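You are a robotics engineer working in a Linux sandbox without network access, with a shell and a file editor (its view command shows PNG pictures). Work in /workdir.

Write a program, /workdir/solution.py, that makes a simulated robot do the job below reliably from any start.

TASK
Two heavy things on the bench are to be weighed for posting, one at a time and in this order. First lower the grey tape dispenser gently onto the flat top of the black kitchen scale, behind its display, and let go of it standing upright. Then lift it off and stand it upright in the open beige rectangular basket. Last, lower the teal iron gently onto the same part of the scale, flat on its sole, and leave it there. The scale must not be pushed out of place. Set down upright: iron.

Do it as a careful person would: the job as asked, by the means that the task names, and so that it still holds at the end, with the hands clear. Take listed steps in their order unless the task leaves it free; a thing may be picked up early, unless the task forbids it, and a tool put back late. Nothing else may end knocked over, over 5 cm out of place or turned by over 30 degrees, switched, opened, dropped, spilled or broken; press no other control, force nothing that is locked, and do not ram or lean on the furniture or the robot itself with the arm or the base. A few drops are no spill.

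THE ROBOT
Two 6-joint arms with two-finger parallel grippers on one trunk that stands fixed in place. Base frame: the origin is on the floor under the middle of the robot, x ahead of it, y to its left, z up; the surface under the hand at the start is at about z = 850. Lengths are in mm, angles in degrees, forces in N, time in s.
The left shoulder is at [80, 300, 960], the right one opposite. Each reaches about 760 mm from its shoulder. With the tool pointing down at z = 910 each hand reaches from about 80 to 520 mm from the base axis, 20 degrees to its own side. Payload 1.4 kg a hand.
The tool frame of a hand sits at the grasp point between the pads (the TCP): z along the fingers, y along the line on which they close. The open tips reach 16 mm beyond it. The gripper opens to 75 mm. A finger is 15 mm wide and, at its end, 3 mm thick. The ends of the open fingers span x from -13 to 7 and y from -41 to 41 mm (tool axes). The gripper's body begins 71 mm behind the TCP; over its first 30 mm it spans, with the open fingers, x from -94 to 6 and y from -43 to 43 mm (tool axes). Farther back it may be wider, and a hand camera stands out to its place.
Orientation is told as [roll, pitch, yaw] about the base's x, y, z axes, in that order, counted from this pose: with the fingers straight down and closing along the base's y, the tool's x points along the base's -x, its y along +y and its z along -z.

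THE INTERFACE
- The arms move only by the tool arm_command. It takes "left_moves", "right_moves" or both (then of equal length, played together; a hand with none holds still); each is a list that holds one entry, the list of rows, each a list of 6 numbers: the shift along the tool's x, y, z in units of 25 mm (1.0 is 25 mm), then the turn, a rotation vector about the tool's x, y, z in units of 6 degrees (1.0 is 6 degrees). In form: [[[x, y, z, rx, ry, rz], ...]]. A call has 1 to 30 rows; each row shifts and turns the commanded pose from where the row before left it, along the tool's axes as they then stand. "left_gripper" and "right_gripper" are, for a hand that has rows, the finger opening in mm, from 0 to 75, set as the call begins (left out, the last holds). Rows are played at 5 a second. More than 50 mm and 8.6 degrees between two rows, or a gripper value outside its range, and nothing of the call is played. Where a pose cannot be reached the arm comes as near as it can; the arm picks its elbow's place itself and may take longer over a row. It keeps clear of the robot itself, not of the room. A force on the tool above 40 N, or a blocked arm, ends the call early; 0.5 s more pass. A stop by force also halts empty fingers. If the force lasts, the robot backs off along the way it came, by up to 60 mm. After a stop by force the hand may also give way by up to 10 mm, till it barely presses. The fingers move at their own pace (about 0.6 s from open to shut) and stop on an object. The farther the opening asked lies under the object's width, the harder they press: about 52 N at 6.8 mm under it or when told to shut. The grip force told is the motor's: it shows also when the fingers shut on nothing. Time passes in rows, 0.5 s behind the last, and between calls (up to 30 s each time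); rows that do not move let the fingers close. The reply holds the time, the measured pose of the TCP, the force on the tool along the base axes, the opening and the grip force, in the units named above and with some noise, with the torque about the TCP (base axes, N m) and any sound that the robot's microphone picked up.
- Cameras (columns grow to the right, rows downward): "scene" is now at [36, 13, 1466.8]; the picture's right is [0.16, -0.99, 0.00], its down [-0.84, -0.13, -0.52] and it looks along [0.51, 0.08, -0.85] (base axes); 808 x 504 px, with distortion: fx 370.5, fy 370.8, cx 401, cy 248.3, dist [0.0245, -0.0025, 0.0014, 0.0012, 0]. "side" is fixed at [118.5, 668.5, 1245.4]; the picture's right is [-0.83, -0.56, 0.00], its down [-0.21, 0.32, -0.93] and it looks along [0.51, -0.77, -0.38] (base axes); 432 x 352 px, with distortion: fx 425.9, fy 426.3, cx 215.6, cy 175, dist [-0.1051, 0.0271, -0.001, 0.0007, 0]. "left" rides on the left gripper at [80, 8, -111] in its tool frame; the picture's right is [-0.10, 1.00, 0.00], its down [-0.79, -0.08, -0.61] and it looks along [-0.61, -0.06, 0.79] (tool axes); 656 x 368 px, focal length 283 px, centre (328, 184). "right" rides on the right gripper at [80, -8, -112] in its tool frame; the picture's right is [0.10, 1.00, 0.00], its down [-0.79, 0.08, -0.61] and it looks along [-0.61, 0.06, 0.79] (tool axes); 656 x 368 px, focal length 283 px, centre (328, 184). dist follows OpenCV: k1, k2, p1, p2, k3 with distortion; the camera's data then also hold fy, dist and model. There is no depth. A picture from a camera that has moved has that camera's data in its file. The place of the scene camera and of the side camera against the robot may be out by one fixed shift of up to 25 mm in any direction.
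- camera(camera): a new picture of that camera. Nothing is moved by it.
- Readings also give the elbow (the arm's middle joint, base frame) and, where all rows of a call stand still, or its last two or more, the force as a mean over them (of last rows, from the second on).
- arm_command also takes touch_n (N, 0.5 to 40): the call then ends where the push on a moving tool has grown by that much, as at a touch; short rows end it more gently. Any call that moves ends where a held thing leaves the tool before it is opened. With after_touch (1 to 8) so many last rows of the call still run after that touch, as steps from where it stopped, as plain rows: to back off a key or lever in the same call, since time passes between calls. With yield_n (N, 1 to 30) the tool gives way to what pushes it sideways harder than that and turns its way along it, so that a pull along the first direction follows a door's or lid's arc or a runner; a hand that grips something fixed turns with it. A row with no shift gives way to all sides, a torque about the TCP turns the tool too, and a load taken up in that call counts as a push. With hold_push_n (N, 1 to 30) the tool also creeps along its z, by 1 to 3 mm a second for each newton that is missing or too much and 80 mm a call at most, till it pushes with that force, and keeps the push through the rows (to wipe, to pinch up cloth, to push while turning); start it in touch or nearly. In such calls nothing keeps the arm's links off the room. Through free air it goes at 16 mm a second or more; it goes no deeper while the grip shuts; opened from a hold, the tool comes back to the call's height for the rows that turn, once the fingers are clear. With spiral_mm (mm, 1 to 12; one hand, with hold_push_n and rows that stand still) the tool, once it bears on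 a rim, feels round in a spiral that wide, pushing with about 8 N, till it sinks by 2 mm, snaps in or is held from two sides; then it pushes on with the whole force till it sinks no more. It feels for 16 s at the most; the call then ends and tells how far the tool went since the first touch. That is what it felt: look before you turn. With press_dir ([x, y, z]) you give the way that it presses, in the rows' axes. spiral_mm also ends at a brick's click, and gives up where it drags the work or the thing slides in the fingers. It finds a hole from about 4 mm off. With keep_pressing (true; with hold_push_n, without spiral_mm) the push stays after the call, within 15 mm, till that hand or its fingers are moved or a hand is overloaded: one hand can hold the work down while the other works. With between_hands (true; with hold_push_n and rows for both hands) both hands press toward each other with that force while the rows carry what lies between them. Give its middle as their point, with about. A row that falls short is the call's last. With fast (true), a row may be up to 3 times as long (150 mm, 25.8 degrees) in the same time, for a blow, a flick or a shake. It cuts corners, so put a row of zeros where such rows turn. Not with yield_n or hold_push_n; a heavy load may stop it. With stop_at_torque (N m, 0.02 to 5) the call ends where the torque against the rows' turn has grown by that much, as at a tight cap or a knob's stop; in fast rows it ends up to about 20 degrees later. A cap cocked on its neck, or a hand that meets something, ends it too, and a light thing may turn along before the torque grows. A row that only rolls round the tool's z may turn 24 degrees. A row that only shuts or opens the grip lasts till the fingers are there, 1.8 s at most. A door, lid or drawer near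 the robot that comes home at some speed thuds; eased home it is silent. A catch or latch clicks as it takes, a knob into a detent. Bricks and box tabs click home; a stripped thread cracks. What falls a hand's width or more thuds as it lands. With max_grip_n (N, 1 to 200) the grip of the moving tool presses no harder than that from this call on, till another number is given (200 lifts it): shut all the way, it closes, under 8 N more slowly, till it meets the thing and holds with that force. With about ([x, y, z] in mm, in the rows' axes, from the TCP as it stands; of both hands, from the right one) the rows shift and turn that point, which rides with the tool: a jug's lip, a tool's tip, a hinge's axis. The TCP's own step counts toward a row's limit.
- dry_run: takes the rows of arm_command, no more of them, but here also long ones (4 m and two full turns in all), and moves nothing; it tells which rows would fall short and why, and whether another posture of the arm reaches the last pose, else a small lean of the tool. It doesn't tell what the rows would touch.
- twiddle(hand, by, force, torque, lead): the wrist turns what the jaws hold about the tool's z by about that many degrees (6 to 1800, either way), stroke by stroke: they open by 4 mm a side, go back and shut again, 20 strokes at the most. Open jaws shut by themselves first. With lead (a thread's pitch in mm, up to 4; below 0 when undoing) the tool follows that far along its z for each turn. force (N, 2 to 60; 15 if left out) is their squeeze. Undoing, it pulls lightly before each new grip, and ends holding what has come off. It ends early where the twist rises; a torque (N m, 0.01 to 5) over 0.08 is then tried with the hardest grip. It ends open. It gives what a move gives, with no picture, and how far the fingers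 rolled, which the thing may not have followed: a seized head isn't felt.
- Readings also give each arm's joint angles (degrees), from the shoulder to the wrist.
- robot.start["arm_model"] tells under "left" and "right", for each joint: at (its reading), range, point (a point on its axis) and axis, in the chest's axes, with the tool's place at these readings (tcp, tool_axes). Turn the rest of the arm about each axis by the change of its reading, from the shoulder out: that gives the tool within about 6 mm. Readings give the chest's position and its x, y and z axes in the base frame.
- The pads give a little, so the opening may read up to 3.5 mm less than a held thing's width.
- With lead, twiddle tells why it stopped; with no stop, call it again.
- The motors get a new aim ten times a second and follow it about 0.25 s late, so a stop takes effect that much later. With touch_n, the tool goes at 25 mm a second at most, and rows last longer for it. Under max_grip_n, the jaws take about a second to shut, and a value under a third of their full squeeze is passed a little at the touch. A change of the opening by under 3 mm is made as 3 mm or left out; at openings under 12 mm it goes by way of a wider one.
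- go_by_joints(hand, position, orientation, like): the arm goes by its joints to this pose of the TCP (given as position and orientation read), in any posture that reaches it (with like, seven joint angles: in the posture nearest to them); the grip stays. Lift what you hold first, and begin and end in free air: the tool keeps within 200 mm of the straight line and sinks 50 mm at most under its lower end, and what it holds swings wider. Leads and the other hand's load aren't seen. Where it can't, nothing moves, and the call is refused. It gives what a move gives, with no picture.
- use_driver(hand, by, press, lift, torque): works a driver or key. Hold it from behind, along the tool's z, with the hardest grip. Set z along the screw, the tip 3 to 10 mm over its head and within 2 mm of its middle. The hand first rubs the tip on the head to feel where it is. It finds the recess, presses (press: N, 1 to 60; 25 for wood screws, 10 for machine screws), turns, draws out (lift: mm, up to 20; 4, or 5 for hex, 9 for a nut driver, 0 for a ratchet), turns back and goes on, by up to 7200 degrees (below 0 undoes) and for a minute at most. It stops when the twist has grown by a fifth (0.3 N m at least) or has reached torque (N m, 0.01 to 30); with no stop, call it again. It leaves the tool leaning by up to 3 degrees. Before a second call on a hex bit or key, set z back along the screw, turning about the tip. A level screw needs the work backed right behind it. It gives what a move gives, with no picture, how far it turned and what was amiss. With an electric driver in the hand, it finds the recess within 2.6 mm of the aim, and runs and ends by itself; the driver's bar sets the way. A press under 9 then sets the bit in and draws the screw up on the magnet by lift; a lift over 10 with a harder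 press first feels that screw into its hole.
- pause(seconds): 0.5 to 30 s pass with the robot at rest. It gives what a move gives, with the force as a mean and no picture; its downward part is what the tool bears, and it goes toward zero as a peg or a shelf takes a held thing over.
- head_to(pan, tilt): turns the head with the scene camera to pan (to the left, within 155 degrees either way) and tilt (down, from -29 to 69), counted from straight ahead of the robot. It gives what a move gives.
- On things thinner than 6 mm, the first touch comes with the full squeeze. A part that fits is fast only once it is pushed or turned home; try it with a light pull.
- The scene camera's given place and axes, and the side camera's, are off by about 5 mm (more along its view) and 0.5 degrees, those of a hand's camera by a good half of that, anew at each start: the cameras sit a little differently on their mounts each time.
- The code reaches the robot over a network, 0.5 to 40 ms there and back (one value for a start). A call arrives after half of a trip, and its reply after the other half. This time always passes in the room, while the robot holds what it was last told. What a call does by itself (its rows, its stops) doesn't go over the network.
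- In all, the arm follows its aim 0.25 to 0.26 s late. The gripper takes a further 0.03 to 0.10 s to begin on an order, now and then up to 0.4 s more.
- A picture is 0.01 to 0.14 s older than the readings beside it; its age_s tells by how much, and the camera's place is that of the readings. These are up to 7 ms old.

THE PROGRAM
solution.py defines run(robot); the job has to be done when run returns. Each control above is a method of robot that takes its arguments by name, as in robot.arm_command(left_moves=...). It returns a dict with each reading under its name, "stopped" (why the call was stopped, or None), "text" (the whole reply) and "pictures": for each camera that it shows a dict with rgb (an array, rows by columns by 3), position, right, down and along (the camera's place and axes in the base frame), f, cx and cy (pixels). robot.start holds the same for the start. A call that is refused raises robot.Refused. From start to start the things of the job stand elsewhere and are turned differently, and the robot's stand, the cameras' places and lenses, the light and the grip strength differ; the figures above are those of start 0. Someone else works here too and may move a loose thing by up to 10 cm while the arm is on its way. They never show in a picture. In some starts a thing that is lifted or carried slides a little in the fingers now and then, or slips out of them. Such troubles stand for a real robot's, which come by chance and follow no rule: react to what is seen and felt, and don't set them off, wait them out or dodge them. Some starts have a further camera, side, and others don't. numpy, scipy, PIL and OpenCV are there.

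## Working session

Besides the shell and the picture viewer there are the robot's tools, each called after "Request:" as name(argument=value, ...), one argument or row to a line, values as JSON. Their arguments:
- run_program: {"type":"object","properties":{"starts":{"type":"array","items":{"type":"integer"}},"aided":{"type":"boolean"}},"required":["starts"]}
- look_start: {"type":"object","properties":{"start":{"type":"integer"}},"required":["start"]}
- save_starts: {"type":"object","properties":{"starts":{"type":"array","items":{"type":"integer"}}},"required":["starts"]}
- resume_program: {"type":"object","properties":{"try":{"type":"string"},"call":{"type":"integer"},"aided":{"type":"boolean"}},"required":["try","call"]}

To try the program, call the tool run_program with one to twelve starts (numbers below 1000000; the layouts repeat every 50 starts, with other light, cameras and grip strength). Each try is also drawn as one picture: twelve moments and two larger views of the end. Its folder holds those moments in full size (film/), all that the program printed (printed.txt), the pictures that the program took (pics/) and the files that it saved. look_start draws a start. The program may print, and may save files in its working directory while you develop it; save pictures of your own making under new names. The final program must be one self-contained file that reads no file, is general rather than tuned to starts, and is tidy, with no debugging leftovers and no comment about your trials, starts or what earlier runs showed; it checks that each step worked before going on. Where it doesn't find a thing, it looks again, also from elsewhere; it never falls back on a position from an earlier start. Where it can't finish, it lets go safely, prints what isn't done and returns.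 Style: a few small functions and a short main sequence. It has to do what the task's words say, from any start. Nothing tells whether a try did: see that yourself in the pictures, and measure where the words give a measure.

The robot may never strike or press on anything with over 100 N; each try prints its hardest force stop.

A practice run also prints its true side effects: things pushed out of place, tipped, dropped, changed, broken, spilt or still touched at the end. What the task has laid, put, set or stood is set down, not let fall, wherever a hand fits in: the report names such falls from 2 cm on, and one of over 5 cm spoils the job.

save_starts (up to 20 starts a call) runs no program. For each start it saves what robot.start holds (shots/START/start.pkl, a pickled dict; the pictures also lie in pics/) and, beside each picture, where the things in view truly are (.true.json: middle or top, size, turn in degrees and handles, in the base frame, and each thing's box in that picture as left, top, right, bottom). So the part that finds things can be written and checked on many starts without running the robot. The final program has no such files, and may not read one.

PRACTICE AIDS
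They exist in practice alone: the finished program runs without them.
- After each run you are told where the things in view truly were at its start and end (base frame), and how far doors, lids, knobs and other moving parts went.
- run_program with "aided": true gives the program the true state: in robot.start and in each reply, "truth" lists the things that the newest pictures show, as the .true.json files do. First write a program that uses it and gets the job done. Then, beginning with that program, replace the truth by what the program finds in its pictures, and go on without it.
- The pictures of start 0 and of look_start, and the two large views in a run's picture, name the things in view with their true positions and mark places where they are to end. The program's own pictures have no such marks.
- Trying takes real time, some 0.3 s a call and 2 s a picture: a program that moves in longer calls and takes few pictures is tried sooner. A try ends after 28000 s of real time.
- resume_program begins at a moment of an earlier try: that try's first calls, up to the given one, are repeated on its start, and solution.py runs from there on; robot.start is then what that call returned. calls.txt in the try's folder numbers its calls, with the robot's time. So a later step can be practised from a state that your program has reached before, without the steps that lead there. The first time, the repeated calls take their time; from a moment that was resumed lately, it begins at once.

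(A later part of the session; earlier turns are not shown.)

Request:
run_program(
  starts=[300002,411207,523412,634619,745825,857030,968236,179441,280644,391848],
)

```text
start 300002: the program ran to its end; ended at 254 s after 166 calls; force stops 0; side effects: none; picture: runs/062_start300002/film.png
truly, at the start (base frame, mm): tape dispenser middle [388.0, 248.0, 886.0], turned -46.0 degrees; kitchen scale pan top [478.0, 0.0, 868.0], turned -90.0 degrees; scrap basket top [717.0, 173.0, 856.0], turned -102.0 degrees; iron middle [640.0, -273.0, 926.0], turned -54.0 degrees; felt square middle [442.0, 438.0, 851.0], its own corners [[350.0, 548.0, 851.0], [331.0, 352.0, 851.0], [528.0, 332.0, 852.0], [548.0, 528.0, 851.0]], 100% lying open; kitchen scale tare button middle [374.0, -55.0, 869.0], slid to -0.0 (shut 0.0, open 2.0); iron heat dial middle [649.0, -285.0, 929.0], turned to 0.0 degrees (shut 0.0, open 270.0); kitchen scale middle [460.0, 0.0, 859.0], turned -90.0 degrees; tailors chalk drawer middle [536.0, 47.0, 688.0], slid to 0.0 (shut 0.0, open 382.0); foil board middle [170.0, -650.0, 852.0], turned -180.0 degrees; scrap basket middle [717.0, 173.0, 885.0], turned -102.0 degrees; linen square middle [715.0, 436.0, 851.0], its own corners [[606.0, 533.0, 852.0], [615.0, 338.0, 851.0], [812.0, 346.0, 853.0], [803.0, 540.0, 853.0]], 100% lying open
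truly, at the end (base frame, mm): tape dispenser middle [714.0, 160.0, 892.0], turned 168.0 degrees; kitchen scale pan top [478.0, 0.0, 868.0], turned -90.0 degrees; iron middle [480.0, 6.0, 944.0], turned 71.0 degrees; foil board middle [170.0, -650.0, 852.0], turned -180.0 degrees; felt square middle [442.0, 438.0, 851.0], its own corners [[350.0, 548.0, 851.0], [331.0, 352.0, 851.0], [528.0, 332.0, 852.0], [548.0, 528.0, 851.0]], 100% lying open; drum carder crank middle [546.0, 720.0, 996.0], turned to 0.0 degrees (shut 0.0, open 360.0); embossing mill bed middle [150.0, -850.0, 885.0], slid to 0.0 (shut 0.0, open 200.0); embossing mill pattern roll middle [50.0, -850.0, 916.0], turned to 0.0 degrees (shut 0.0, open 360.0)
truly, parts that move: kitchen scale tare button slides from 0 (shut) to 2 (open) mm: -0 at the start, -0 to -0 on the way, -0 at the end; iron heat dial turns from 0 (shut) to 270 (open) degrees: 0 at the start, 0 to 0 on the way, 0 at the end; tailors chalk drawer slides from 0 (shut) to 382 (open) mm: 0 at the start, 0 to 0 on the way, 0 at the end; drum carder crank turns from 0 (shut) to 360 (open) degrees: 0 at the start, 0 to 0 on the way, 0 at the end; embossing mill bed slides from 0 (shut) to 200 (open) mm: 0 at the start, 0 to 0 on the way, 0 at the end; big beads drawer slides from 0 (shut) to 382 (open) mm: 0 at the start, 0 to 0 on the way, 0 at the end; drum carder drum turns from 0 (shut) to 360 (open) degrees: 0 at the start, 0 to 0 on the way, 0 at the end; embossing mill pattern roll turns from 0 (shut) to 360 (open) degrees: 0 at the start, 0 to 0 on the way, 0 at the end

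start 411207: the program ran to its end; ended at 254 s after 169 calls; force stops 0; side effects: none; picture: runs/062_start411207/film.png
truly, at the start (base frame, mm): tape dispenser middle [368.0, 162.0, 886.0], turned 1.0 degrees; kitchen scale pan top [478.0, 0.0, 868.0], turned -90.0 degrees; scrap basket top [758.0, 173.0, 856.0], turned -135.0 degrees; iron middle [362.0, -258.0, 926.0], turned -76.0 degrees; iron heat dial middle [366.0, -273.0, 929.0], turned to 0.0 degrees (shut 0.0, open 270.0); felt square middle [442.0, 438.0, 851.0], its own corners [[350.0, 548.0, 851.0], [331.0, 352.0, 851.0], [528.0, 332.0, 852.0], [548.0, 528.0, 851.0]], 100% lying open; kitchen scale tare button middle [374.0, -55.0, 869.0], slid to -0.0 (shut 0.0, open 2.0); kitchen scale middle [460.0, 0.0, 859.0], turned -90.0 degrees; linen square middle [715.0, 436.0, 851.0], its own corners [[606.0, 533.0, 852.0], [615.0, 338.0, 851.0], [812.0, 346.0, 853.0], [803.0, 540.0, 853.0]], 100% lying open; tailors chalk drawer middle [536.0, 47.0, 688.0], slid to 0.0 (shut 0.0, open 382.0); scrap basket middle [758.0, 173.0, 885.0], turned -135.0 degrees
truly, at the end (base frame, mm): tape dispenser middle [752.0, 161.0, 892.0], turned -166.0 degrees; kitchen scale pan top [478.0, 0.0, 868.0], turned -90.0 degrees; iron middle [484.0, 5.0, 944.0], turned -74.0 degrees; foil board middle [170.0, -650.0, 852.0], turned -180.0 degrees; embossing mill crank middle [50.0, -733.0, 1001.0], turned to 0.0 degrees (shut 0.0, open 1080.0); felt square middle [442.0, 438.0, 851.0], its own corners [[350.0, 548.0, 851.0], [331.0, 352.0, 851.0], [528.0, 332.0, 852.0], [548.0, 528.0, 851.0]], 100% lying open; drum carder crank middle [546.0, 720.0, 996.0], turned to 0.0 degrees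 (shut 0.0, open 360.0); embossing mill bed middle [150.0, -850.0, 885.0], slid to 0.0 (shut 0.0, open 200.0); foil board middle [-70.0, -650.0, 852.0], turned -180.0 degrees; embossing mill pattern roll middle [50.0, -850.0, 916.0], turned to 0.0 degrees (shut 0.0, open 360.0)
truly, parts that move: iron heat dial turns from 0 (shut) to 270 (open) degrees: 0 at the start, 0 to 0 on the way, 0 at the end; kitchen scale tare button slides from 0 (shut) to 2 (open) mm: -0 at the start, -0 to -0 on the way, -0 at the end; tailors chalk drawer slides from 0 (shut) to 382 (open) mm: 0 at the start, 0 to 0 on the way, 0 at the end; drum carder crank turns from 0 (shut) to 360 (open) degrees: 0 at the start, 0 to 0 on the way, 0 at the end; embossing mill crank turns from 0 (shut) to 1080 (open) degrees: 0 at the start, 0 to 0 on the way, 0 at the end; embossing mill bed slides from 0 (shut) to 200 (open) mm: 0 at the start, 0 to 0 on the way, 0 at the end; embossing mill pattern roll turns from 0 (shut) to 360 (open) degrees: 0 at the start, 0 to 0 on the way, 0 at the end; big beads drawer slides from 0 (shut) to 382 (open) mm: 0 at the start, 0 to 0 on the way, 0 at the end
Trouble: the iron is not where it was.

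start 523412: the program ran to its end; ended at 299 s after 179 calls; force stops 0; side effects: none; picture: runs/062_start523412/film.png
truly, at the start (base frame, mm): tape dispenser middle [446.0, 57.0, 886.0], turned -32.0 degrees; kitchen scale pan top [478.0, -150.0, 868.0], turned -90.0 degrees; scrap basket top [712.0, -31.0, 856.0], turned -62.0 degrees; iron middle [613.0, -395.0, 926.0], turned 92.0 degrees; felt square middle [442.0, 288.0, 851.0], its own corners [[350.0, 398.0, 851.0], [331.0, 202.0, 851.0], [528.0, 182.0, 852.0], [548.0, 378.0, 851.0]], 100% lying open; kitchen scale tare button middle [374.0, -205.0, 869.0], slid to -0.0 (shut 0.0, open 2.0); kitchen scale middle [460.0, -150.0, 859.0], turned -90.0 degrees; iron heat dial middle [612.0, -380.0, 929.0], turned to 0.0 degrees (shut 0.0, open 270.0); tailors chalk drawer middle [536.0, -103.0, 688.0], slid to 0.0 (shut 0.0, open 382.0); linen square middle [715.0, 286.0, 851.0], its own corners [[606.0, 383.0, 852.0], [615.0, 188.0, 851.0], [812.0, 196.0, 853.0], [803.0, 390.0, 853.0]], 100% lying open; drum carder drum middle [650.0, 570.0, 960.0], turned to 0.0 degrees (shut 0.0, open 360.0); scrap basket middle [712.0, -31.0, 885.0], turned -62.0 degrees; big beads drawer middle [536.0, -103.0, 510.0], slid to 0.0 (shut 0.0, open 382.0)
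truly, at the end (base frame, mm): tape dispenser middle [713.0, -32.0, 892.0], turned 136.0 degrees; iron middle [483.0, -149.0, 944.0], turned 92.0 degrees; drum carder crank middle [546.0, 570.0, 996.0], turned to 0.0 degrees (shut 0.0, open 360.0); foil board middle [170.0, -800.0, 852.0], turned -180.0 degrees; felt square middle [442.0, 288.0, 851.0], its own corners [[350.0, 398.0, 851.0], [331.0, 202.0, 851.0], [528.0, 182.0, 852.0], [548.0, 378.0, 851.0]], 100% lying open; kitchen scale tare button middle [374.0, -205.0, 869.0], slid to -0.0 (shut 0.0, open 2.0); wool feed board middle [470.0, 770.0, 862.0], turned -90.0 degrees; drum carder drum middle [650.0, 570.0, 960.0], turned to 0.0 degrees (shut 0.0, open 360.0)
truly, parts that move: kitchen scale tare button slides from 0 (shut) to 2 (open) mm: -0 at the start, -0 to -0 on the way, -0 at the end; iron heat dial turns from 0 (shut) to 270 (open) degrees: 0 at the start, 0 to 0 on the way, 0 at the end; tailors chalk drawer slides from 0 (shut) to 382 (open) mm: 0 at the start, 0 to 0 on the way, 0 at the end; drum carder drum turns from 0 (shut) to 360 (open) degrees: 0 at the start, 0 to 0 on the way, 0 at the end; big beads drawer slides from 0 (shut) to 382 (open) mm: 0 at the start, 0 to 0 on the way, 0 at the end; drum carder crank turns from 0 (shut) to 360 (open) degrees: 0 at the start, 0 to 0 on the way, 0 at the end; embossing mill crank turns from 0 (shut) to 1080 (open) degrees: 0 at the start, 0 to 0 on the way, 0 at the end

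start 634619: the program ran to its end; ended at 234 s after 163 calls; force stops 0; side effects: none; picture: runs/062_start634619/film.png
truly, at the start (base frame, mm): tape dispenser middle [469.0, 129.0, 886.0], turned 125.0 degrees; kitchen scale pan top [528.0, -50.0, 868.0], turned -90.0 degrees; scrap basket top [714.0, 159.0, 856.0], turned -2.0 degrees; iron middle [493.0, -299.0, 926.0], turned -14.0 degrees; felt square middle [492.0, 388.0, 851.0], its own corners [[400.0, 498.0, 851.0], [381.0, 302.0, 851.0], [578.0, 282.0, 852.0], [598.0, 478.0, 851.0]], 100% lying open; iron heat dial middle [508.0, -303.0, 929.0], turned to 0.0 degrees (shut 0.0, open 270.0); kitchen scale tare button middle [424.0, -105.0, 869.0], slid to -0.0 (shut 0.0, open 2.0); kitchen scale middle [510.0, -50.0, 859.0], turned -90.0 degrees; scrap basket middle [714.0, 159.0, 885.0], turned -2.0 degrees; linen square middle [765.0, 386.0, 851.0], its own corners [[656.0, 483.0, 852.0], [665.0, 288.0, 851.0], [862.0, 296.0, 853.0], [853.0, 490.0, 853.0]], 100% lying open; tailors chalk drawer middle [586.0, -3.0, 688.0], slid to 0.0 (shut 0.0, open 382.0); drum carder crank middle [596.0, 670.0, 996.0], turned to 0.0 degrees (shut 0.0, open 360.0)
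truly, at the end (base frame, mm): tape dispenser middle [708.0, 157.0, 892.0], turned 178.0 degrees; kitchen scale pan top [528.0, -50.0, 868.0], turned -90.0 degrees; iron middle [525.0, -41.0, 944.0], turned 90.0 degrees; foil board middle [220.0, -700.0, 852.0], turned -180.0 degrees; embossing mill crank middle [100.0, -783.0, 1001.0], turned to 0.0 degrees (shut 0.0, open 1080.0); felt square middle [492.0, 388.0, 851.0], its own corners [[400.0, 498.0, 851.0], [381.0, 302.0, 851.0], [578.0, 282.0, 852.0], [598.0, 478.0, 851.0]], 100% lying open; drum carder crank middle [596.0, 670.0, 996.0], turned to 0.0 degrees (shut 0.0, open 360.0); embossing mill bed middle [200.0, -900.0, 885.0], slid to 0.0 (shut 0.0, open 200.0); embossing mill pattern roll middle [100.0, -900.0, 916.0], turned to 0.0 degrees (shut 0.0, open 360.0)
truly, parts that move: iron heat dial turns from 0 (shut) to 270 (open) degrees: 0 at the start, 0 to 0 on the way, 0 at the end; kitchen scale tare button slides from 0 (shut) to 2 (open) mm: -0 at the start, -0 to -0 on the way, -0 at the end; tailors chalk drawer slides from 0 (shut) to 382 (open) mm: 0 at the start, 0 to 0 on the way, 0 at the end; drum carder crank turns from 0 (shut) to 360 (open) degrees: 0 at the start, 0 to 0 on the way, 0 at the end; embossing mill bed slides from 0 (shut) to 200 (open) mm: 0 at the start, 0 to 0 on the way, 0 at the end; embossing mill crank turns from 0 (shut) to 1080 (open) degrees: 0 at the start, 0 to 0 on the way, 0 at the end; embossing mill pattern roll turns from 0 (shut) to 360 (open) degrees: 0 at the start, 0 to 0 on the way, 0 at the end; big beads drawer slides from 0 (shut) to 382 (open) mm: 0 at the start, 0 to 0 on the way, 0 at the end

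start 745825: the program ran to its end; ended at 206 s after 131 calls; force stops 0; side effects: none; picture: runs/062_start745825/film.png
truly, at the start (base frame, mm): tape dispenser middle [477.0, 251.0, 886.0], turned -148.0 degrees; kitchen scale pan top [578.0, 0.0, 868.0], turned -90.0 degrees; scrap basket top [700.0, 197.0, 856.0], turned 176.0 degrees; iron middle [529.0, -336.0, 926.0], turned -59.0 degrees; iron heat dial middle [537.0, -349.0, 929.0], turned to 0.0 degrees (shut 0.0, open 270.0); felt square middle [542.0, 438.0, 851.0], its own corners [[450.0, 548.0, 851.0], [431.0, 352.0, 851.0], [628.0, 332.0, 852.0], [648.0, 528.0, 851.0]], 100% lying open; kitchen scale tare button middle [474.0, -55.0, 869.0], slid to -0.0 (shut 0.0, open 2.0); foil board middle [270.0, -650.0, 852.0], turned -180.0 degrees; kitchen scale middle [560.0, 0.0, 859.0], turned -90.0 degrees; scrap basket middle [700.0, 197.0, 885.0], turned 176.0 degrees; foil board middle [30.0, -650.0, 852.0], turned -180.0 degrees
truly, at the end (base frame, mm): tape dispenser middle [699.0, 198.0, 892.0], turned 177.0 degrees; kitchen scale pan top [578.0, 0.0, 868.0], turned -90.0 degrees; scrap basket top [700.0, 197.0, 856.0], turned 176.0 degrees; iron middle [587.0, 8.0, 944.0], turned -81.0 degrees; embossing mill crank middle [150.0, -733.0, 1001.0], turned to 0.0 degrees (shut 0.0, open 1080.0); foil board middle [270.0, -650.0, 852.0], turned -180.0 degrees; felt square middle [542.0, 438.0, 851.0], its own corners [[450.0, 548.0, 851.0], [431.0, 352.0, 851.0], [628.0, 332.0, 852.0], [648.0, 528.0, 851.0]], 100% lying open; embossing mill bed middle [250.0, -850.0, 885.0], slid to 0.0 (shut 0.0, open 200.0); embossing mill pattern roll middle [150.0, -850.0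, 916.0], turned to 0.0 degrees (shut 0.0, open 360.0)
truly, parts that move: iron heat dial turns from 0 (shut) to 270 (open) degrees: 0 at the start, 0 to 0.6 on the way, 0.6 at the end; kitchen scale tare button slides from 0 (shut) to 2 (open) mm: -0 at the start, -0 to -0 on the way, -0 at the end; embossing mill crank turns from 0 (shut) to 1080 (open) degrees: 0 at the start, 0 to 0 on the way, 0 at the end; embossing mill bed slides from 0 (shut) to 200 (open) mm: 0 at the start, 0 to 0 on the way, 0 at the end; embossing mill pattern roll turns from 0 (shut) to 360 (open) degrees: 0 at the start, 0 to 0 on the way, 0 at the end; tailors chalk drawer slides from 0 (shut) to 382 (open) mm: 0 at the start, 0 to 0 on the way, 0 at the end; big beads drawer slides from 0 (shut) to 382 (open) mm: 0 at the start, 0 to 0 on the way, 0 at the end

start 857030: the program ran to its end; ended at 298 s after 170 calls; force stops 0; side effects: none; picture: runs/062_start857030/film.png
truly, at the start (base frame, mm): tape dispenser middle [422.0, 165.0, 886.0], turned -29.0 degrees; kitchen scale pan top [478.0, -100.0, 868.0], turned -90.0 degrees; scrap basket top [726.0, 28.0, 856.0], turned 110.0 degrees; iron middle [514.0, -422.0, 926.0], turned -89.0 degrees; felt square middle [442.0, 338.0, 851.0], its own corners [[350.0, 448.0, 851.0], [331.0, 252.0, 851.0], [528.0, 232.0, 852.0], [548.0, 428.0, 851.0]], 100% lying open; kitchen scale tare button middle [374.0, -155.0, 869.0], slid to -0.0 (shut 0.0, open 2.0); iron heat dial middle [514.0, -437.0, 929.0], turned to 0.0 degrees (shut 0.0, open 270.0); kitchen scale middle [460.0, -100.0, 859.0], turned -90.0 degrees; linen square middle [715.0, 336.0, 851.0], its own corners [[606.0, 433.0, 852.0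], [615.0, 238.0, 851.0], [812.0, 246.0, 853.0], [803.0, 440.0, 853.0]], 100% lying open; tailors chalk drawer middle [536.0, -53.0, 688.0], slid to 0.0 (shut 0.0, open 382.0); drum carder crank middle [546.0, 620.0, 996.0], turned to 0.0 degrees (shut 0.0, open 360.0); drum carder drum middle [650.0, 620.0, 960.0], turned to 0.0 degrees (shut 0.0, open 360.0); scrap basket middle [726.0, 28.0, 885.0], turned 110.0 degrees
truly, at the end (base frame, mm): tape dispenser middle [732.0, 31.0, 892.0], turned 135.0 degrees; scrap basket top [726.0, 28.0, 856.0], turned 110.0 degrees; iron middle [472.0, -102.0, 944.0], turned -86.0 degrees; drum carder crank middle [546.0, 620.0, 996.0], turned to 0.0 degrees (shut 0.0, open 360.0); foil board middle [170.0, -750.0, 852.0], turned -180.0 degrees; felt square middle [443.0, 339.0, 851.0], its own corners [[350.0, 448.0, 851.0], [333.0, 251.0, 851.0], [531.0, 234.0, 852.0], [548.0, 430.0, 851.0]], 100% lying open; drum carder drum middle [650.0, 620.0, 960.0], turned to 0.0 degrees (shut 0.0, open 360.0); wool feed board middle [470.0, 820.0, 862.0], turned -90.0 degrees; kitchen scale tare button middle [374.0, -155.0, 869.0], slid to -0.0 (shut 0.0, open 2.0)
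truly, parts that move: kitchen scale tare button slides from 0 (shut) to 2 (open) mm: -0 at the start, -0 to -0 on the way, -0 at the end; iron heat dial turns from 0 (shut) to 270 (open) degrees: 0 at the start, 0 to 0 on the way, 0 at the end; tailors chalk drawer slides from 0 (shut) to 382 (open) mm: 0 at the start, 0 to 0 on the way, 0 at the end; drum carder crank turns from 0 (shut) to 360 (open) degrees: 0 at the start, 0 to 0 on the way, 0 at the end; drum carder drum turns from 0 (shut) to 360 (open) degrees: 0 at the start, 0 to 0 on the way, 0 at the end; big beads drawer slides from 0 (shut) to 382 (open) mm: 0 at the start, 0 to 0 on the way, 0 at the end; embossing mill crank turns from 0 (shut) to 1080 (open) degrees: 0 at the start, 0 to 0 on the way, 0 at the end

start 968236: the program ran to its end; ended at 602 s after 288 calls; force stops 0; side effects: none; picture: runs/062_start968236/film.png
truly, at the start (base frame, mm): tape dispenser middle [441.0, 131.0, 886.0], turned -87.0 degrees; kitchen scale pan top [478.0, -100.0, 868.0], turned -90.0 degrees; scrap basket top [699.0, 37.0, 856.0], turned 76.0 degrees; iron middle [454.0, -337.0, 926.0], turned -162.0 degrees; felt square middle [442.0, 338.0, 851.0], its own corners [[350.0, 448.0, 851.0], [331.0, 252.0, 851.0], [528.0, 232.0, 852.0], [548.0, 428.0, 851.0]], 100% lying open; kitchen scale tare button middle [374.0, -155.0, 869.0], slid to -0.0 (shut 0.0, open 2.0); iron heat dial middle [440.0, -342.0, 929.0], turned to 0.0 degrees (shut 0.0, open 270.0); kitchen scale middle [460.0, -100.0, 859.0], turned -90.0 degrees; linen square middle [715.0, 336.0, 851.0], its own corners [[606.0, 433.0, 852.0], [615.0, 238.0, 851.0], [812.0, 246.0, 853.0], [803.0, 440.0, 853.0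]], 100% lying open; tailors chalk drawer middle [536.0, -53.0, 688.0], slid to 0.0 (shut 0.0, open 382.0); drum carder crank middle [546.0, 620.0, 996.0], turned to 0.0 degrees (shut 0.0, open 360.0); scrap basket middle [699.0, 37.0, 885.0], turned 76.0 degrees; drum carder drum middle [650.0, 620.0, 960.0], turned to 0.0 degrees (shut 0.0, open 360.0)
truly, at the end (base frame, mm): tape dispenser middle [701.0, 41.0, 892.0], turned -122.0 degrees; kitchen scale pan top [478.0, -100.0, 868.0], turned -90.0 degrees; scrap basket top [699.0, 37.0, 856.0], turned 76.0 degrees; iron middle [472.0, -99.0, 944.0], turned -95.0 degrees; drum carder crank middle [546.0, 620.0, 996.0], turned to 0.0 degrees (shut 0.0, open 360.0); foil board middle [170.0, -750.0, 852.0], turned -180.0 degrees; felt square middle [442.0, 338.0, 851.0], its own corners [[350.0, 448.0, 851.0], [331.0, 252.0, 851.0], [528.0, 232.0, 852.0], [548.0, 428.0, 851.0]], 100% lying open; embossing mill crank middle [50.0, -833.0, 1001.0], turned to 0.0 degrees (shut 0.0, open 1080.0); drum carder drum middle [650.0, 620.0, 960.0], turned to 0.0 degrees (shut 0.0, open 360.0); wool feed board middle [470.0, 820.0, 862.0], turned -90.0 degrees; kitchen scale tare button middle [374.0, -155.0, 869.0], slid to -0.0 (shut 0.0, open 2.0)
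truly, parts that move: kitchen scale tare button slides from 0 (shut) to 2 (open) mm: -0 at the start, -0 to -0 on the way, -0 at the end; iron heat dial turns from 0 (shut) to 270 (open) degrees: 0 at the start, 0 to 0 on the way, 0 at the end; tailors chalk drawer slides from 0 (shut) to 382 (open) mm: 0 at the start, 0 to 0 on the way, 0 at the end; drum carder crank turns from 0 (shut) to 360 (open) degrees: 0 at the start, 0 to 0 on the way, 0 at the end; drum carder drum turns from 0 (shut) to 360 (open) degrees: 0 at the start, 0 to 0 on the way, 0 at the end; embossing mill crank turns from 0 (shut) to 1080 (open) degrees: 0 at the start, 0 to 0 on the way, 0 at the end; big beads drawer slides from 0 (shut) to 382 (open) mm: 0 at the start, 0 to 0 on the way, 0 at the end
Trouble: the dispenser is not where it was.
Trouble: the dispenser is not where it was.
Trouble: the dispenser is not where it was.
Trouble: the dispenser is not where it was.
Trouble: the dispenser is not where it was.
Trouble: the dispenser is not where it was.
Trouble: the held thing left the tool.
Trouble: the dispenser is not in the hand.
Trouble: the dispenser is not where it was.
Trouble: the held thing left the tool.
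Trouble: the dispenser is not in the hand.
Trouble: the held thing left the tool.
Trouble: the iron is not in the hand.

start 179441: the program ran to its end; ended at 277 s after 172 calls; force stops 0; side effects: none; picture: runs/062_start179441/film.png
truly, at the start (base frame, mm): tape dispenser middle [377.0, 122.0, 886.0], turned 10.0 degrees; kitchen scale pan top [478.0, -150.0, 868.0], turned -90.0 degrees; scrap basket top [723.0, 20.0, 856.0], turned 53.0 degrees; iron middle [420.0, -450.0, 926.0], turned -75.0 degrees; felt square middle [442.0, 288.0, 851.0], its own corners [[350.0, 398.0, 851.0], [331.0, 202.0, 851.0], [528.0, 182.0, 852.0], [548.0, 378.0, 851.0]], 100% lying open; kitchen scale tare button middle [374.0, -205.0, 869.0], slid to -0.0 (shut 0.0, open 2.0); iron heat dial middle [424.0, -464.0, 929.0], turned to 0.0 degrees (shut 0.0, open 270.0); kitchen scale middle [460.0, -150.0, 859.0], turned -90.0 degrees; linen square middle [715.0, 286.0, 851.0], its own corners [[606.0, 383.0, 852.0], [615.0, 188.0, 851.0], [812.0, 196.0, 853.0], [803.0, 390.0, 853.0]], 100% lying open; drum carder crank middle [546.0, 570.0, 996.0], turned to 0.0 degrees (shut 0.0, open 360.0); tailors chalk drawer middle [536.0, -103.0, 688.0], slid to 0.0 (shut 0.0, open 382.0); drum carder drum middle [650.0, 570.0, 960.0], turned to 0.0 degrees (shut 0.0, open 360.0); scrap basket middle [723.0, 20.0, 885.0], turned 53.0 degrees
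truly, at the end (base frame, mm): tape dispenser middle [715.0, 4.0, 892.0], turned 143.0 degrees; kitchen scale pan top [478.0, -150.0, 868.0], turned -90.0 degrees; iron middle [478.0, -146.0, 944.0], turned -85.0 degrees; drum carder crank middle [546.0, 570.0, 996.0], turned to 0.0 degrees (shut 0.0, open 360.0); foil board middle [170.0, -800.0, 852.0], turned -180.0 degrees; felt square middle [442.0, 288.0, 851.0], its own corners [[350.0, 398.0, 851.0], [331.0, 202.0, 851.0], [528.0, 182.0, 852.0], [548.0, 378.0, 851.0]], 100% lying open; kitchen scale tare button middle [374.0, -205.0, 869.0], slid to -0.0 (shut 0.0, open 2.0); wool feed board middle [470.0, 770.0, 862.0], turned -90.0 degrees; drum carder drum middle [650.0, 570.0, 960.0], turned to 0.0 degrees (shut 0.0, open 360.0); iron heat dial middle [480.0, -161.0, 947.0], turned to 0.0 degrees (shut 0.0, open 270.0)
truly, parts that move: kitchen scale tare button slides from 0 (shut) to 2 (open) mm: -0 at the start, -0 to -0 on the way, -0 at the end; iron heat dial turns from 0 (shut) to 270 (open) degrees: 0 at the start, 0 to 0 on the way, 0 at the end; drum carder crank turns from 0 (shut) to 360 (open) degrees: 0 at the start, 0 to 0 on the way, 0 at the end; tailors chalk drawer slides from 0 (shut) to 382 (open) mm: 0 at the start, 0 to 0 on the way, 0 at the end; drum carder drum turns from 0 (shut) to 360 (open) degrees: 0 at the start, 0 to 0 on the way, 0 at the end; embossing mill crank turns from 0 (shut) to 1080 (open) degrees: 0 at the start, 0 to 0 on the way, 0 at the end; big beads drawer slides from 0 (shut) to 382 (open) mm: 0 at the start, 0 to 0 on the way, 0 at the end

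start 280644: the program ran to its end; ended at 243 s after 135 calls; force stops 0; side effects: none; picture: runs/062_start280644/film.png
truly, at the start (base frame, mm): tape dispenser middle [377.0, 226.0, 886.0], turned -165.0 degrees; kitchen scale pan top [478.0, 0.0, 868.0], turned -90.0 degrees; scrap basket top [706.0, 139.0, 856.0], turned 99.0 degrees; iron middle [537.0, -296.0, 926.0], turned -72.0 degrees; iron heat dial middle [542.0, -310.0, 929.0], turned to 0.0 degrees (shut 0.0, open 270.0); felt square middle [442.0, 438.0, 851.0], its own corners [[350.0, 548.0, 851.0], [331.0, 352.0, 851.0], [528.0, 332.0, 852.0], [548.0, 528.0, 851.0]], 100% lying open; kitchen scale tare button middle [374.0, -55.0, 869.0], slid to -0.0 (shut 0.0, open 2.0); kitchen scale middle [460.0, 0.0, 859.0], turned -90.0 degrees; tailors chalk drawer middle [536.0, 47.0, 688.0], slid to 0.0 (shut 0.0, open 382.0); foil board middle [170.0, -650.0, 852.0], turned -180.0 degrees; scrap basket middle [706.0, 139.0, 885.0], turned 99.0 degrees; linen square middle [715.0, 436.0, 851.0], its own corners [[606.0, 533.0, 852.0], [615.0, 338.0, 851.0], [812.0, 346.0, 853.0], [803.0, 540.0, 853.0]], 100% lying open
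truly, at the end (base frame, mm): tape dispenser middle [713.0, 141.0, 892.0], turned 123.0 degrees; kitchen scale pan top [478.0, 0.0, 868.0], turned -90.0 degrees; scrap basket top [706.0, 139.0, 856.0], turned 99.0 degrees; iron middle [473.0, 3.0, 944.0], turned -70.0 degrees; foil board middle [170.0, -650.0, 852.0], turned -180.0 degrees; embossing mill crank middle [50.0, -733.0, 1001.0], turned to 0.0 degrees (shut 0.0, open 1080.0); felt square middle [442.0, 438.0, 851.0], its own corners [[350.0, 548.0, 851.0], [331.0, 352.0, 851.0], [528.0, 332.0, 852.0], [548.0, 528.0, 851.0]], 100% lying open; drum carder crank middle [546.0, 720.0, 996.0], turned to 0.0 degrees (shut 0.0, open 360.0); embossing mill bed middle [150.0, -850.0, 885.0], slid to 0.0 (shut 0.0, open 200.0); embossing mill pattern roll middle [50.0, -850.0, 916.0], turned to 0.0 degrees (shut 0.0, open 360.0)
truly, parts that move: iron heat dial turns from 0 (shut) to 270 (open) degrees: 0 at the start, 0 to 0 on the way, 0 at the end; kitchen scale tare button slides from 0 (shut) to 2 (open) mm: -0 at the start, -0 to -0 on the way, -0 at the end; tailors chalk drawer slides from 0 (shut) to 382 (open) mm: 0 at the start, 0 to 0 on the way, 0 at the end; drum carder crank turns from 0 (shut) to 360 (open) degrees: 0 at the start, 0 to 0 on the way, 0 at the end; embossing mill crank turns from 0 (shut) to 1080 (open) degrees: 0 at the start, 0 to 0 on the way, 0 at the end; embossing mill bed slides from 0 (shut) to 200 (open) mm: 0 at the start, 0 to 0 on the way, 0 at the end; embossing mill pattern roll turns from 0 (shut) to 360 (open) degrees: 0 at the start, 0 to 0 on the way, 0 at the end; big beads drawer slides from 0 (shut) to 382 (open) mm: 0 at the start, 0 to 0 on the way, 0 at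 the end
Trouble: the dispenser is not where it was.

start 391848: the program ran to its end; ended at 224 s after 150 calls; force stops 0; side effects: none; picture: runs/062_start391848/film.png
truly, at the start (base frame, mm): tape dispenser middle [407.0, 225.0, 886.0], turned 69.0 degrees; kitchen scale pan top [478.0, 0.0, 868.0], turned -90.0 degrees; scrap basket top [773.0, 146.0, 856.0], turned 113.0 degrees; iron middle [543.0, -295.0, 926.0], turned 39.0 degrees; felt square middle [442.0, 438.0, 851.0], its own corners [[350.0, 548.0, 851.0], [331.0, 352.0, 851.0], [528.0, 332.0, 852.0], [548.0, 528.0, 851.0]], 100% lying open; iron heat dial middle [555.0, -285.0, 929.0], turned to 0.0 degrees (shut 0.0, open 270.0); kitchen scale tare button middle [374.0, -55.0, 869.0], slid to -0.0 (shut 0.0, open 2.0); kitchen scale middle [460.0, 0.0, 859.0], turned -90.0 degrees; tailors chalk drawer middle [536.0, 47.0, 688.0], slid to 0.0 (shut 0.0, open 382.0); linen square middle [715.0, 436.0, 851.0], its own corners [[606.0, 533.0, 852.0], [615.0, 338.0, 851.0], [812.0, 346.0, 853.0], [803.0, 540.0, 853.0]], 100% lying open
truly, at the end (base frame, mm): tape dispenser middle [772.0, 150.0, 892.0], turned 143.0 degrees; kitchen scale pan top [478.0, 0.0, 868.0], turned -90.0 degrees; scrap basket top [773.0, 146.0, 856.0], turned 113.0 degrees; iron middle [474.0, 7.0, 944.0], turned 83.0 degrees; foil board middle [170.0, -650.0, 852.0], turned -180.0 degrees; felt square middle [442.0, 438.0, 851.0], its own corners [[350.0, 548.0, 851.0], [331.0, 352.0, 851.0], [528.0, 332.0, 852.0], [548.0, 528.0, 851.0]], 100% lying open; drum carder crank middle [546.0, 720.0, 996.0], turned to 0.0 degrees (shut 0.0, open 360.0); embossing mill bed middle [150.0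, -850.0, 885.0], slid to 0.0 (shut 0.0, open 200.0); embossing mill pattern roll middle [50.0, -850.0, 916.0], turned to 0.0 degrees (shut 0.0, open 360.0)
truly, parts that move: iron heat dial turns from 0 (shut) to 270 (open) degrees: 0 at the start, 0 to 0 on the way, 0 at the end; kitchen scale tare button slides from 0 (shut) to 2 (open) mm: -0 at the start, -0 to -0 on the way, -0 at the end; tailors chalk drawer slides from 0 (shut) to 382 (open) mm: 0 at the start, 0 to 0 on the way, 0 at the end; drum carder crank turns from 0 (shut) to 360 (open) degrees: 0 at the start, 0 to 0 on the way, 0 at the end; big beads drawer slides from 0 (shut) to 382 (open) mm: 0 at the start, 0 to 0 on the way, 0 at the end; drum carder drum turns from 0 (shut) to 360 (open) degrees: 0 at the start, 0 to 0 on the way, 0 at the end; embossing mill crank turns from 0 (shut) to 1080 (open) degrees: 0 at the start, 0 to 0 on the way, 0 at the end; embossing mill bed slides from 0 (shut) to 200 (open) mm: 0 at the start, 0 to 0 on the way, 0 at the end
```

```bash
cd /workdir && python d2.py tmp/m1.png $(ls -d runs/062* | grep -v 968236 | head -5) && python d2.py tmp/m2.png $(ls -d runs/062* | grep -v 968236 | tail -4) && cat d2.py && ls runs/062_start968236/pics | grep png | tr '\n' ' ' && cut -c1-150 runs/062_start968236/calls.txt | head -130
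```

```text
runs/062_start179441 6
runs/062_start280644 6
runs/062_start300002 6
runs/062_start391848 5
runs/062_start411207 6
runs/062_start523412 7
runs/062_start634619 5
runs/062_start745825 5
runs/062_start857030 6
import sys, json, glob, cv2, numpy as np
rows=[]
for run in sys.argv[2:]:
    fs=sorted(glob.glob(run+'/pics/*_scene.png'))[1:]
    ims=[]
    for f in fs:
        d=json.load(open(f[:-4]+'.json')); im=cv2.imread(f)
        p=np.array([560,30,870])-d['position']; z=p@d['along']; u=d['cx']+d['f']*(p@d['right'])/z; v=d['cy']+d['f']*(p@d['down'])/z
        k=d['f']/z*1.0
        c=cv2.getRectSubPix(im,(int(640*k),int(440*k)),(float(u),float(v)+10)); c=cv2.resize(c,(220,152),interpolation=cv2.INTER_AREA)
        cv2.putText(c,run[-2:]+' '+f.split('/')[-1][:3],(2,12),0,.45,(0,0,255),1); ims.append(c)
    ims=ims[:8]+[np.zeros_like(ims[0])]*(8-len(ims)); rows.append(np.hstack(ims)); print(run,len(fs))
cv2.imwrite(sys.argv[1],np.vstack(rows))
000_left.png 000_right.png 000_scene.png 000_side.png 011_scene.png 015_right.png 028_scene.png 032_right.png 045_scene.png 049_right.png 062_scene.png 066_right.png 077_scene.png 081_right.png 092_scene.png 096_right.png 106_scene.png 110_right.png 112_right.png 118_right.png 131_scene.png 134_right.png 145_scene.png 148_right.png 150_right.png 156_right.png 171_scene.png 174_right.png 176_right.png 182_right.png 185_right.png 187_right.png 203_scene.png 205_right.png 207_right.png 209_right.png 212_right.png 217_right.png 220_right.png 235_right.png 276_scene.png 278_right.png 280_right.png 283_right.png 286_right.png 296_scene.png 298_right.png 300_right.png 303_right.png 306_right.png 308_right.png 327_scene.png 329_scene.png 1 4.4 s arm_command
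2 8.1 s arm_command
3 8.8 s go_by_joints
4 13.2 s arm_command
5 16.9 s arm_command
6 17.7 s go_by_joints
7 18.8 s head_to
8 18.8 s camera
9 29.9 s arm_command
10 34.7 s arm_command
11 34.7 s camera
12 36.5 s arm_command
13 37.6 s arm_command
14 42.0 s arm_command
15 43.7 s arm_command
16 48.5 s arm_command
17 53.2 s arm_command
18 53.9 s go_by_joints
19 55.0 s head_to
20 55.0 s camera
21 61.8 s arm_command
22 66.6 s arm_command
23 66.6 s camera
24 68.4 s arm_command
25 69.5 s arm_command
26 73.8 s arm_command
27 75.6 s arm_command
28 80.3 s arm_command
29 85.0 s arm_command
30 85.8 s go_by_joints
31 86.8 s head_to
32 86.8 s camera
33 93.6 s arm_command
34 98.3 s arm_command
35 98.3 s camera
36 100.0 s arm_command
37 101.1 s arm_command
38 105.5 s arm_command
39 107.2 s arm_command
40 111.9 s arm_command
41 116.7 s arm_command
42 117.4 s go_by_joints
43 118.4 s head_to
44 118.4 s camera
45 125.1 s arm_command
46 129.9 s arm_command
47 129.9 s camera
48 131.7 s arm_command
49 132.8 s arm_command
50 137.1 s arm_command
51 138.9 s arm_command
52 143.6 s arm_command
53 148.3 s arm_command
54 149.1 s go_by_joints
55 150.1 s head_to
56 150.1 s camera
57 156.6 s arm_command
58 161.3 s arm_command
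59 161.3 s camera
60 162.9 s arm_command
61 164.0 s arm_command
62 168.4 s arm_command
63 170.1 s arm_command
64 174.8 s arm_command
65 179.6 s arm_command
66 180.3 s go_by_joints
67 181.3 s head_to
68 181.3 s camera
69 188.1 s arm_command
70 192.8 s arm_command
71 192.8 s camera
72 194.6 s arm_command
73 195.7 s arm_command
74 200.1 s arm_command
75 201.8 s arm_command
76 206.6 s arm_command
77 211.3 s arm_command
78 212.0 s go_by_joints
79 213.0 s head_to
80 213.0 s camera
81 220.0 s arm_command
82 224.7 s arm_command
83 224.7 s camera
84 228.2 s arm_command
85 228.2 s camera
86 232.3 s arm_command
87 234.0 s arm_command
88 235.7 s arm_command
89 237.1 s arm_command
90 237.1 s camera
91 238.8 s arm_command
92 241.3 s arm_command
93 242.1 s go_by_joints
94 243.2 s arm_command
95 244.7 s arm_command
96 248.8 s arm_command
97 250.6 s arm_command
98 255.3 s arm_command
99 260.1 s arm_command
100 260.8 s go_by_joints
101 261.8 s head_to
102 261.8 s camera
103 268.6 s arm_command
104 273.4 s arm_command
105 273.4 s camera
106 275.1 s arm_command
107 276.2 s arm_command
108 280.6 s arm_command
109 282.3 s arm_command
110 287.0 s arm_command
111 291.7 s arm_command
112 292.5 s go_by_joints
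113 293.5 s head_to
114 293.5 s camera
115 300.5 s arm_command
116 305.0 s arm_command
117 305.0 s camera
118 308.3 s arm_command
119 308.3 s camera
120 312.5 s arm_command
121 314.2 s arm_command
122 315.9 s arm_command
123 317.2 s arm_command
124 317.3 s camera
125 319.1 s arm_command
126 321.7 s arm_command
127 322.4 s go_by_joints
128 324.6 s arm_command
129 327.1 s arm_command
130 328.2 s arm_command
```

View /workdir/runs/062_start968236/film.png

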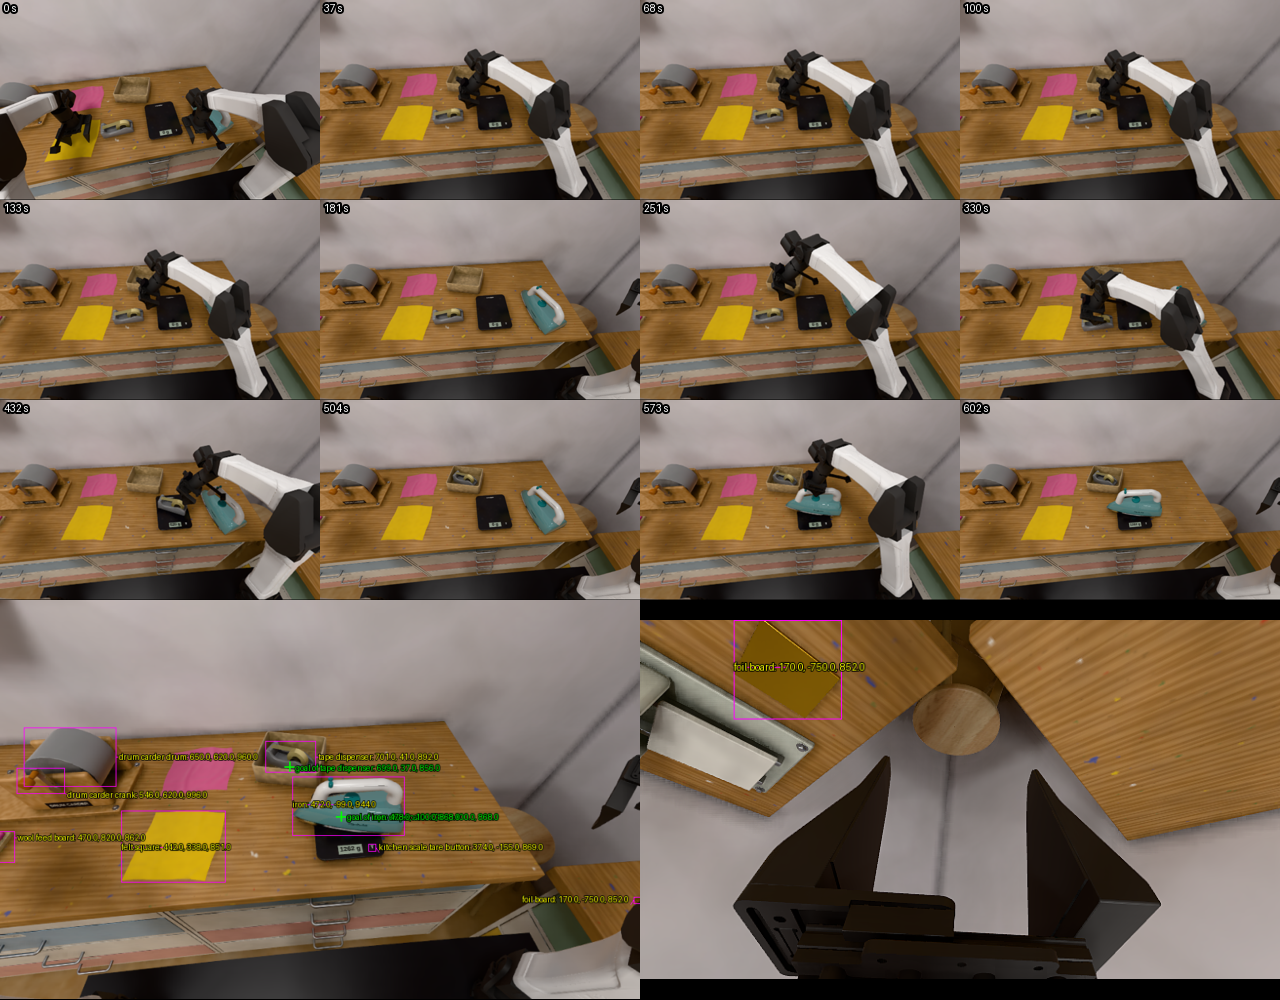

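```bash
cd /workdir && python - <<'E'
import cv2, numpy as np
r='runs/062_start968236/pics/'
ns=['015','032','096','110','112','118','134','148','150']
ims=[cv2.putText(cv2.imread(r+n+'_right.png'),n,(5,20),0,.7,(0,0,255),2) for n in ns]
cv2.imwrite('tmp/m3.png',np.vstack([np.hstack(ims[i:i+3]) for i in (0,3,6)]))
E
ls src; cat mk.sh; grep -n "not where it was" -r src
```

```text
arm.py
cal.py
dev.py
geo.py
job.py
plan.py
room.py
see.py
shapes.py
track.py
wrap.py
x10.py
x11.py
x9.py
xarm.py
cd /workdir/src
cat geo.py shapes.py room.py plan.py see.py track.py arm.py job.py | sed -E 's/^from (geo|shapes|room|plan|see|track|arm) import \*$/\n/' > /workdir/tmp/all.py
if [ "$1" = final ]; then grep -v '# DEBUG$' /workdir/tmp/all.py > /workdir/solution.py; else cat /workdir/tmp/all.py wrap.py $1 > /workdir/solution.py; fi
src/job.py:43:        raise Trouble(f'the {name} is not where it was')
src/job.py:111:        raise Trouble(f'the {support} is not where it was')
```

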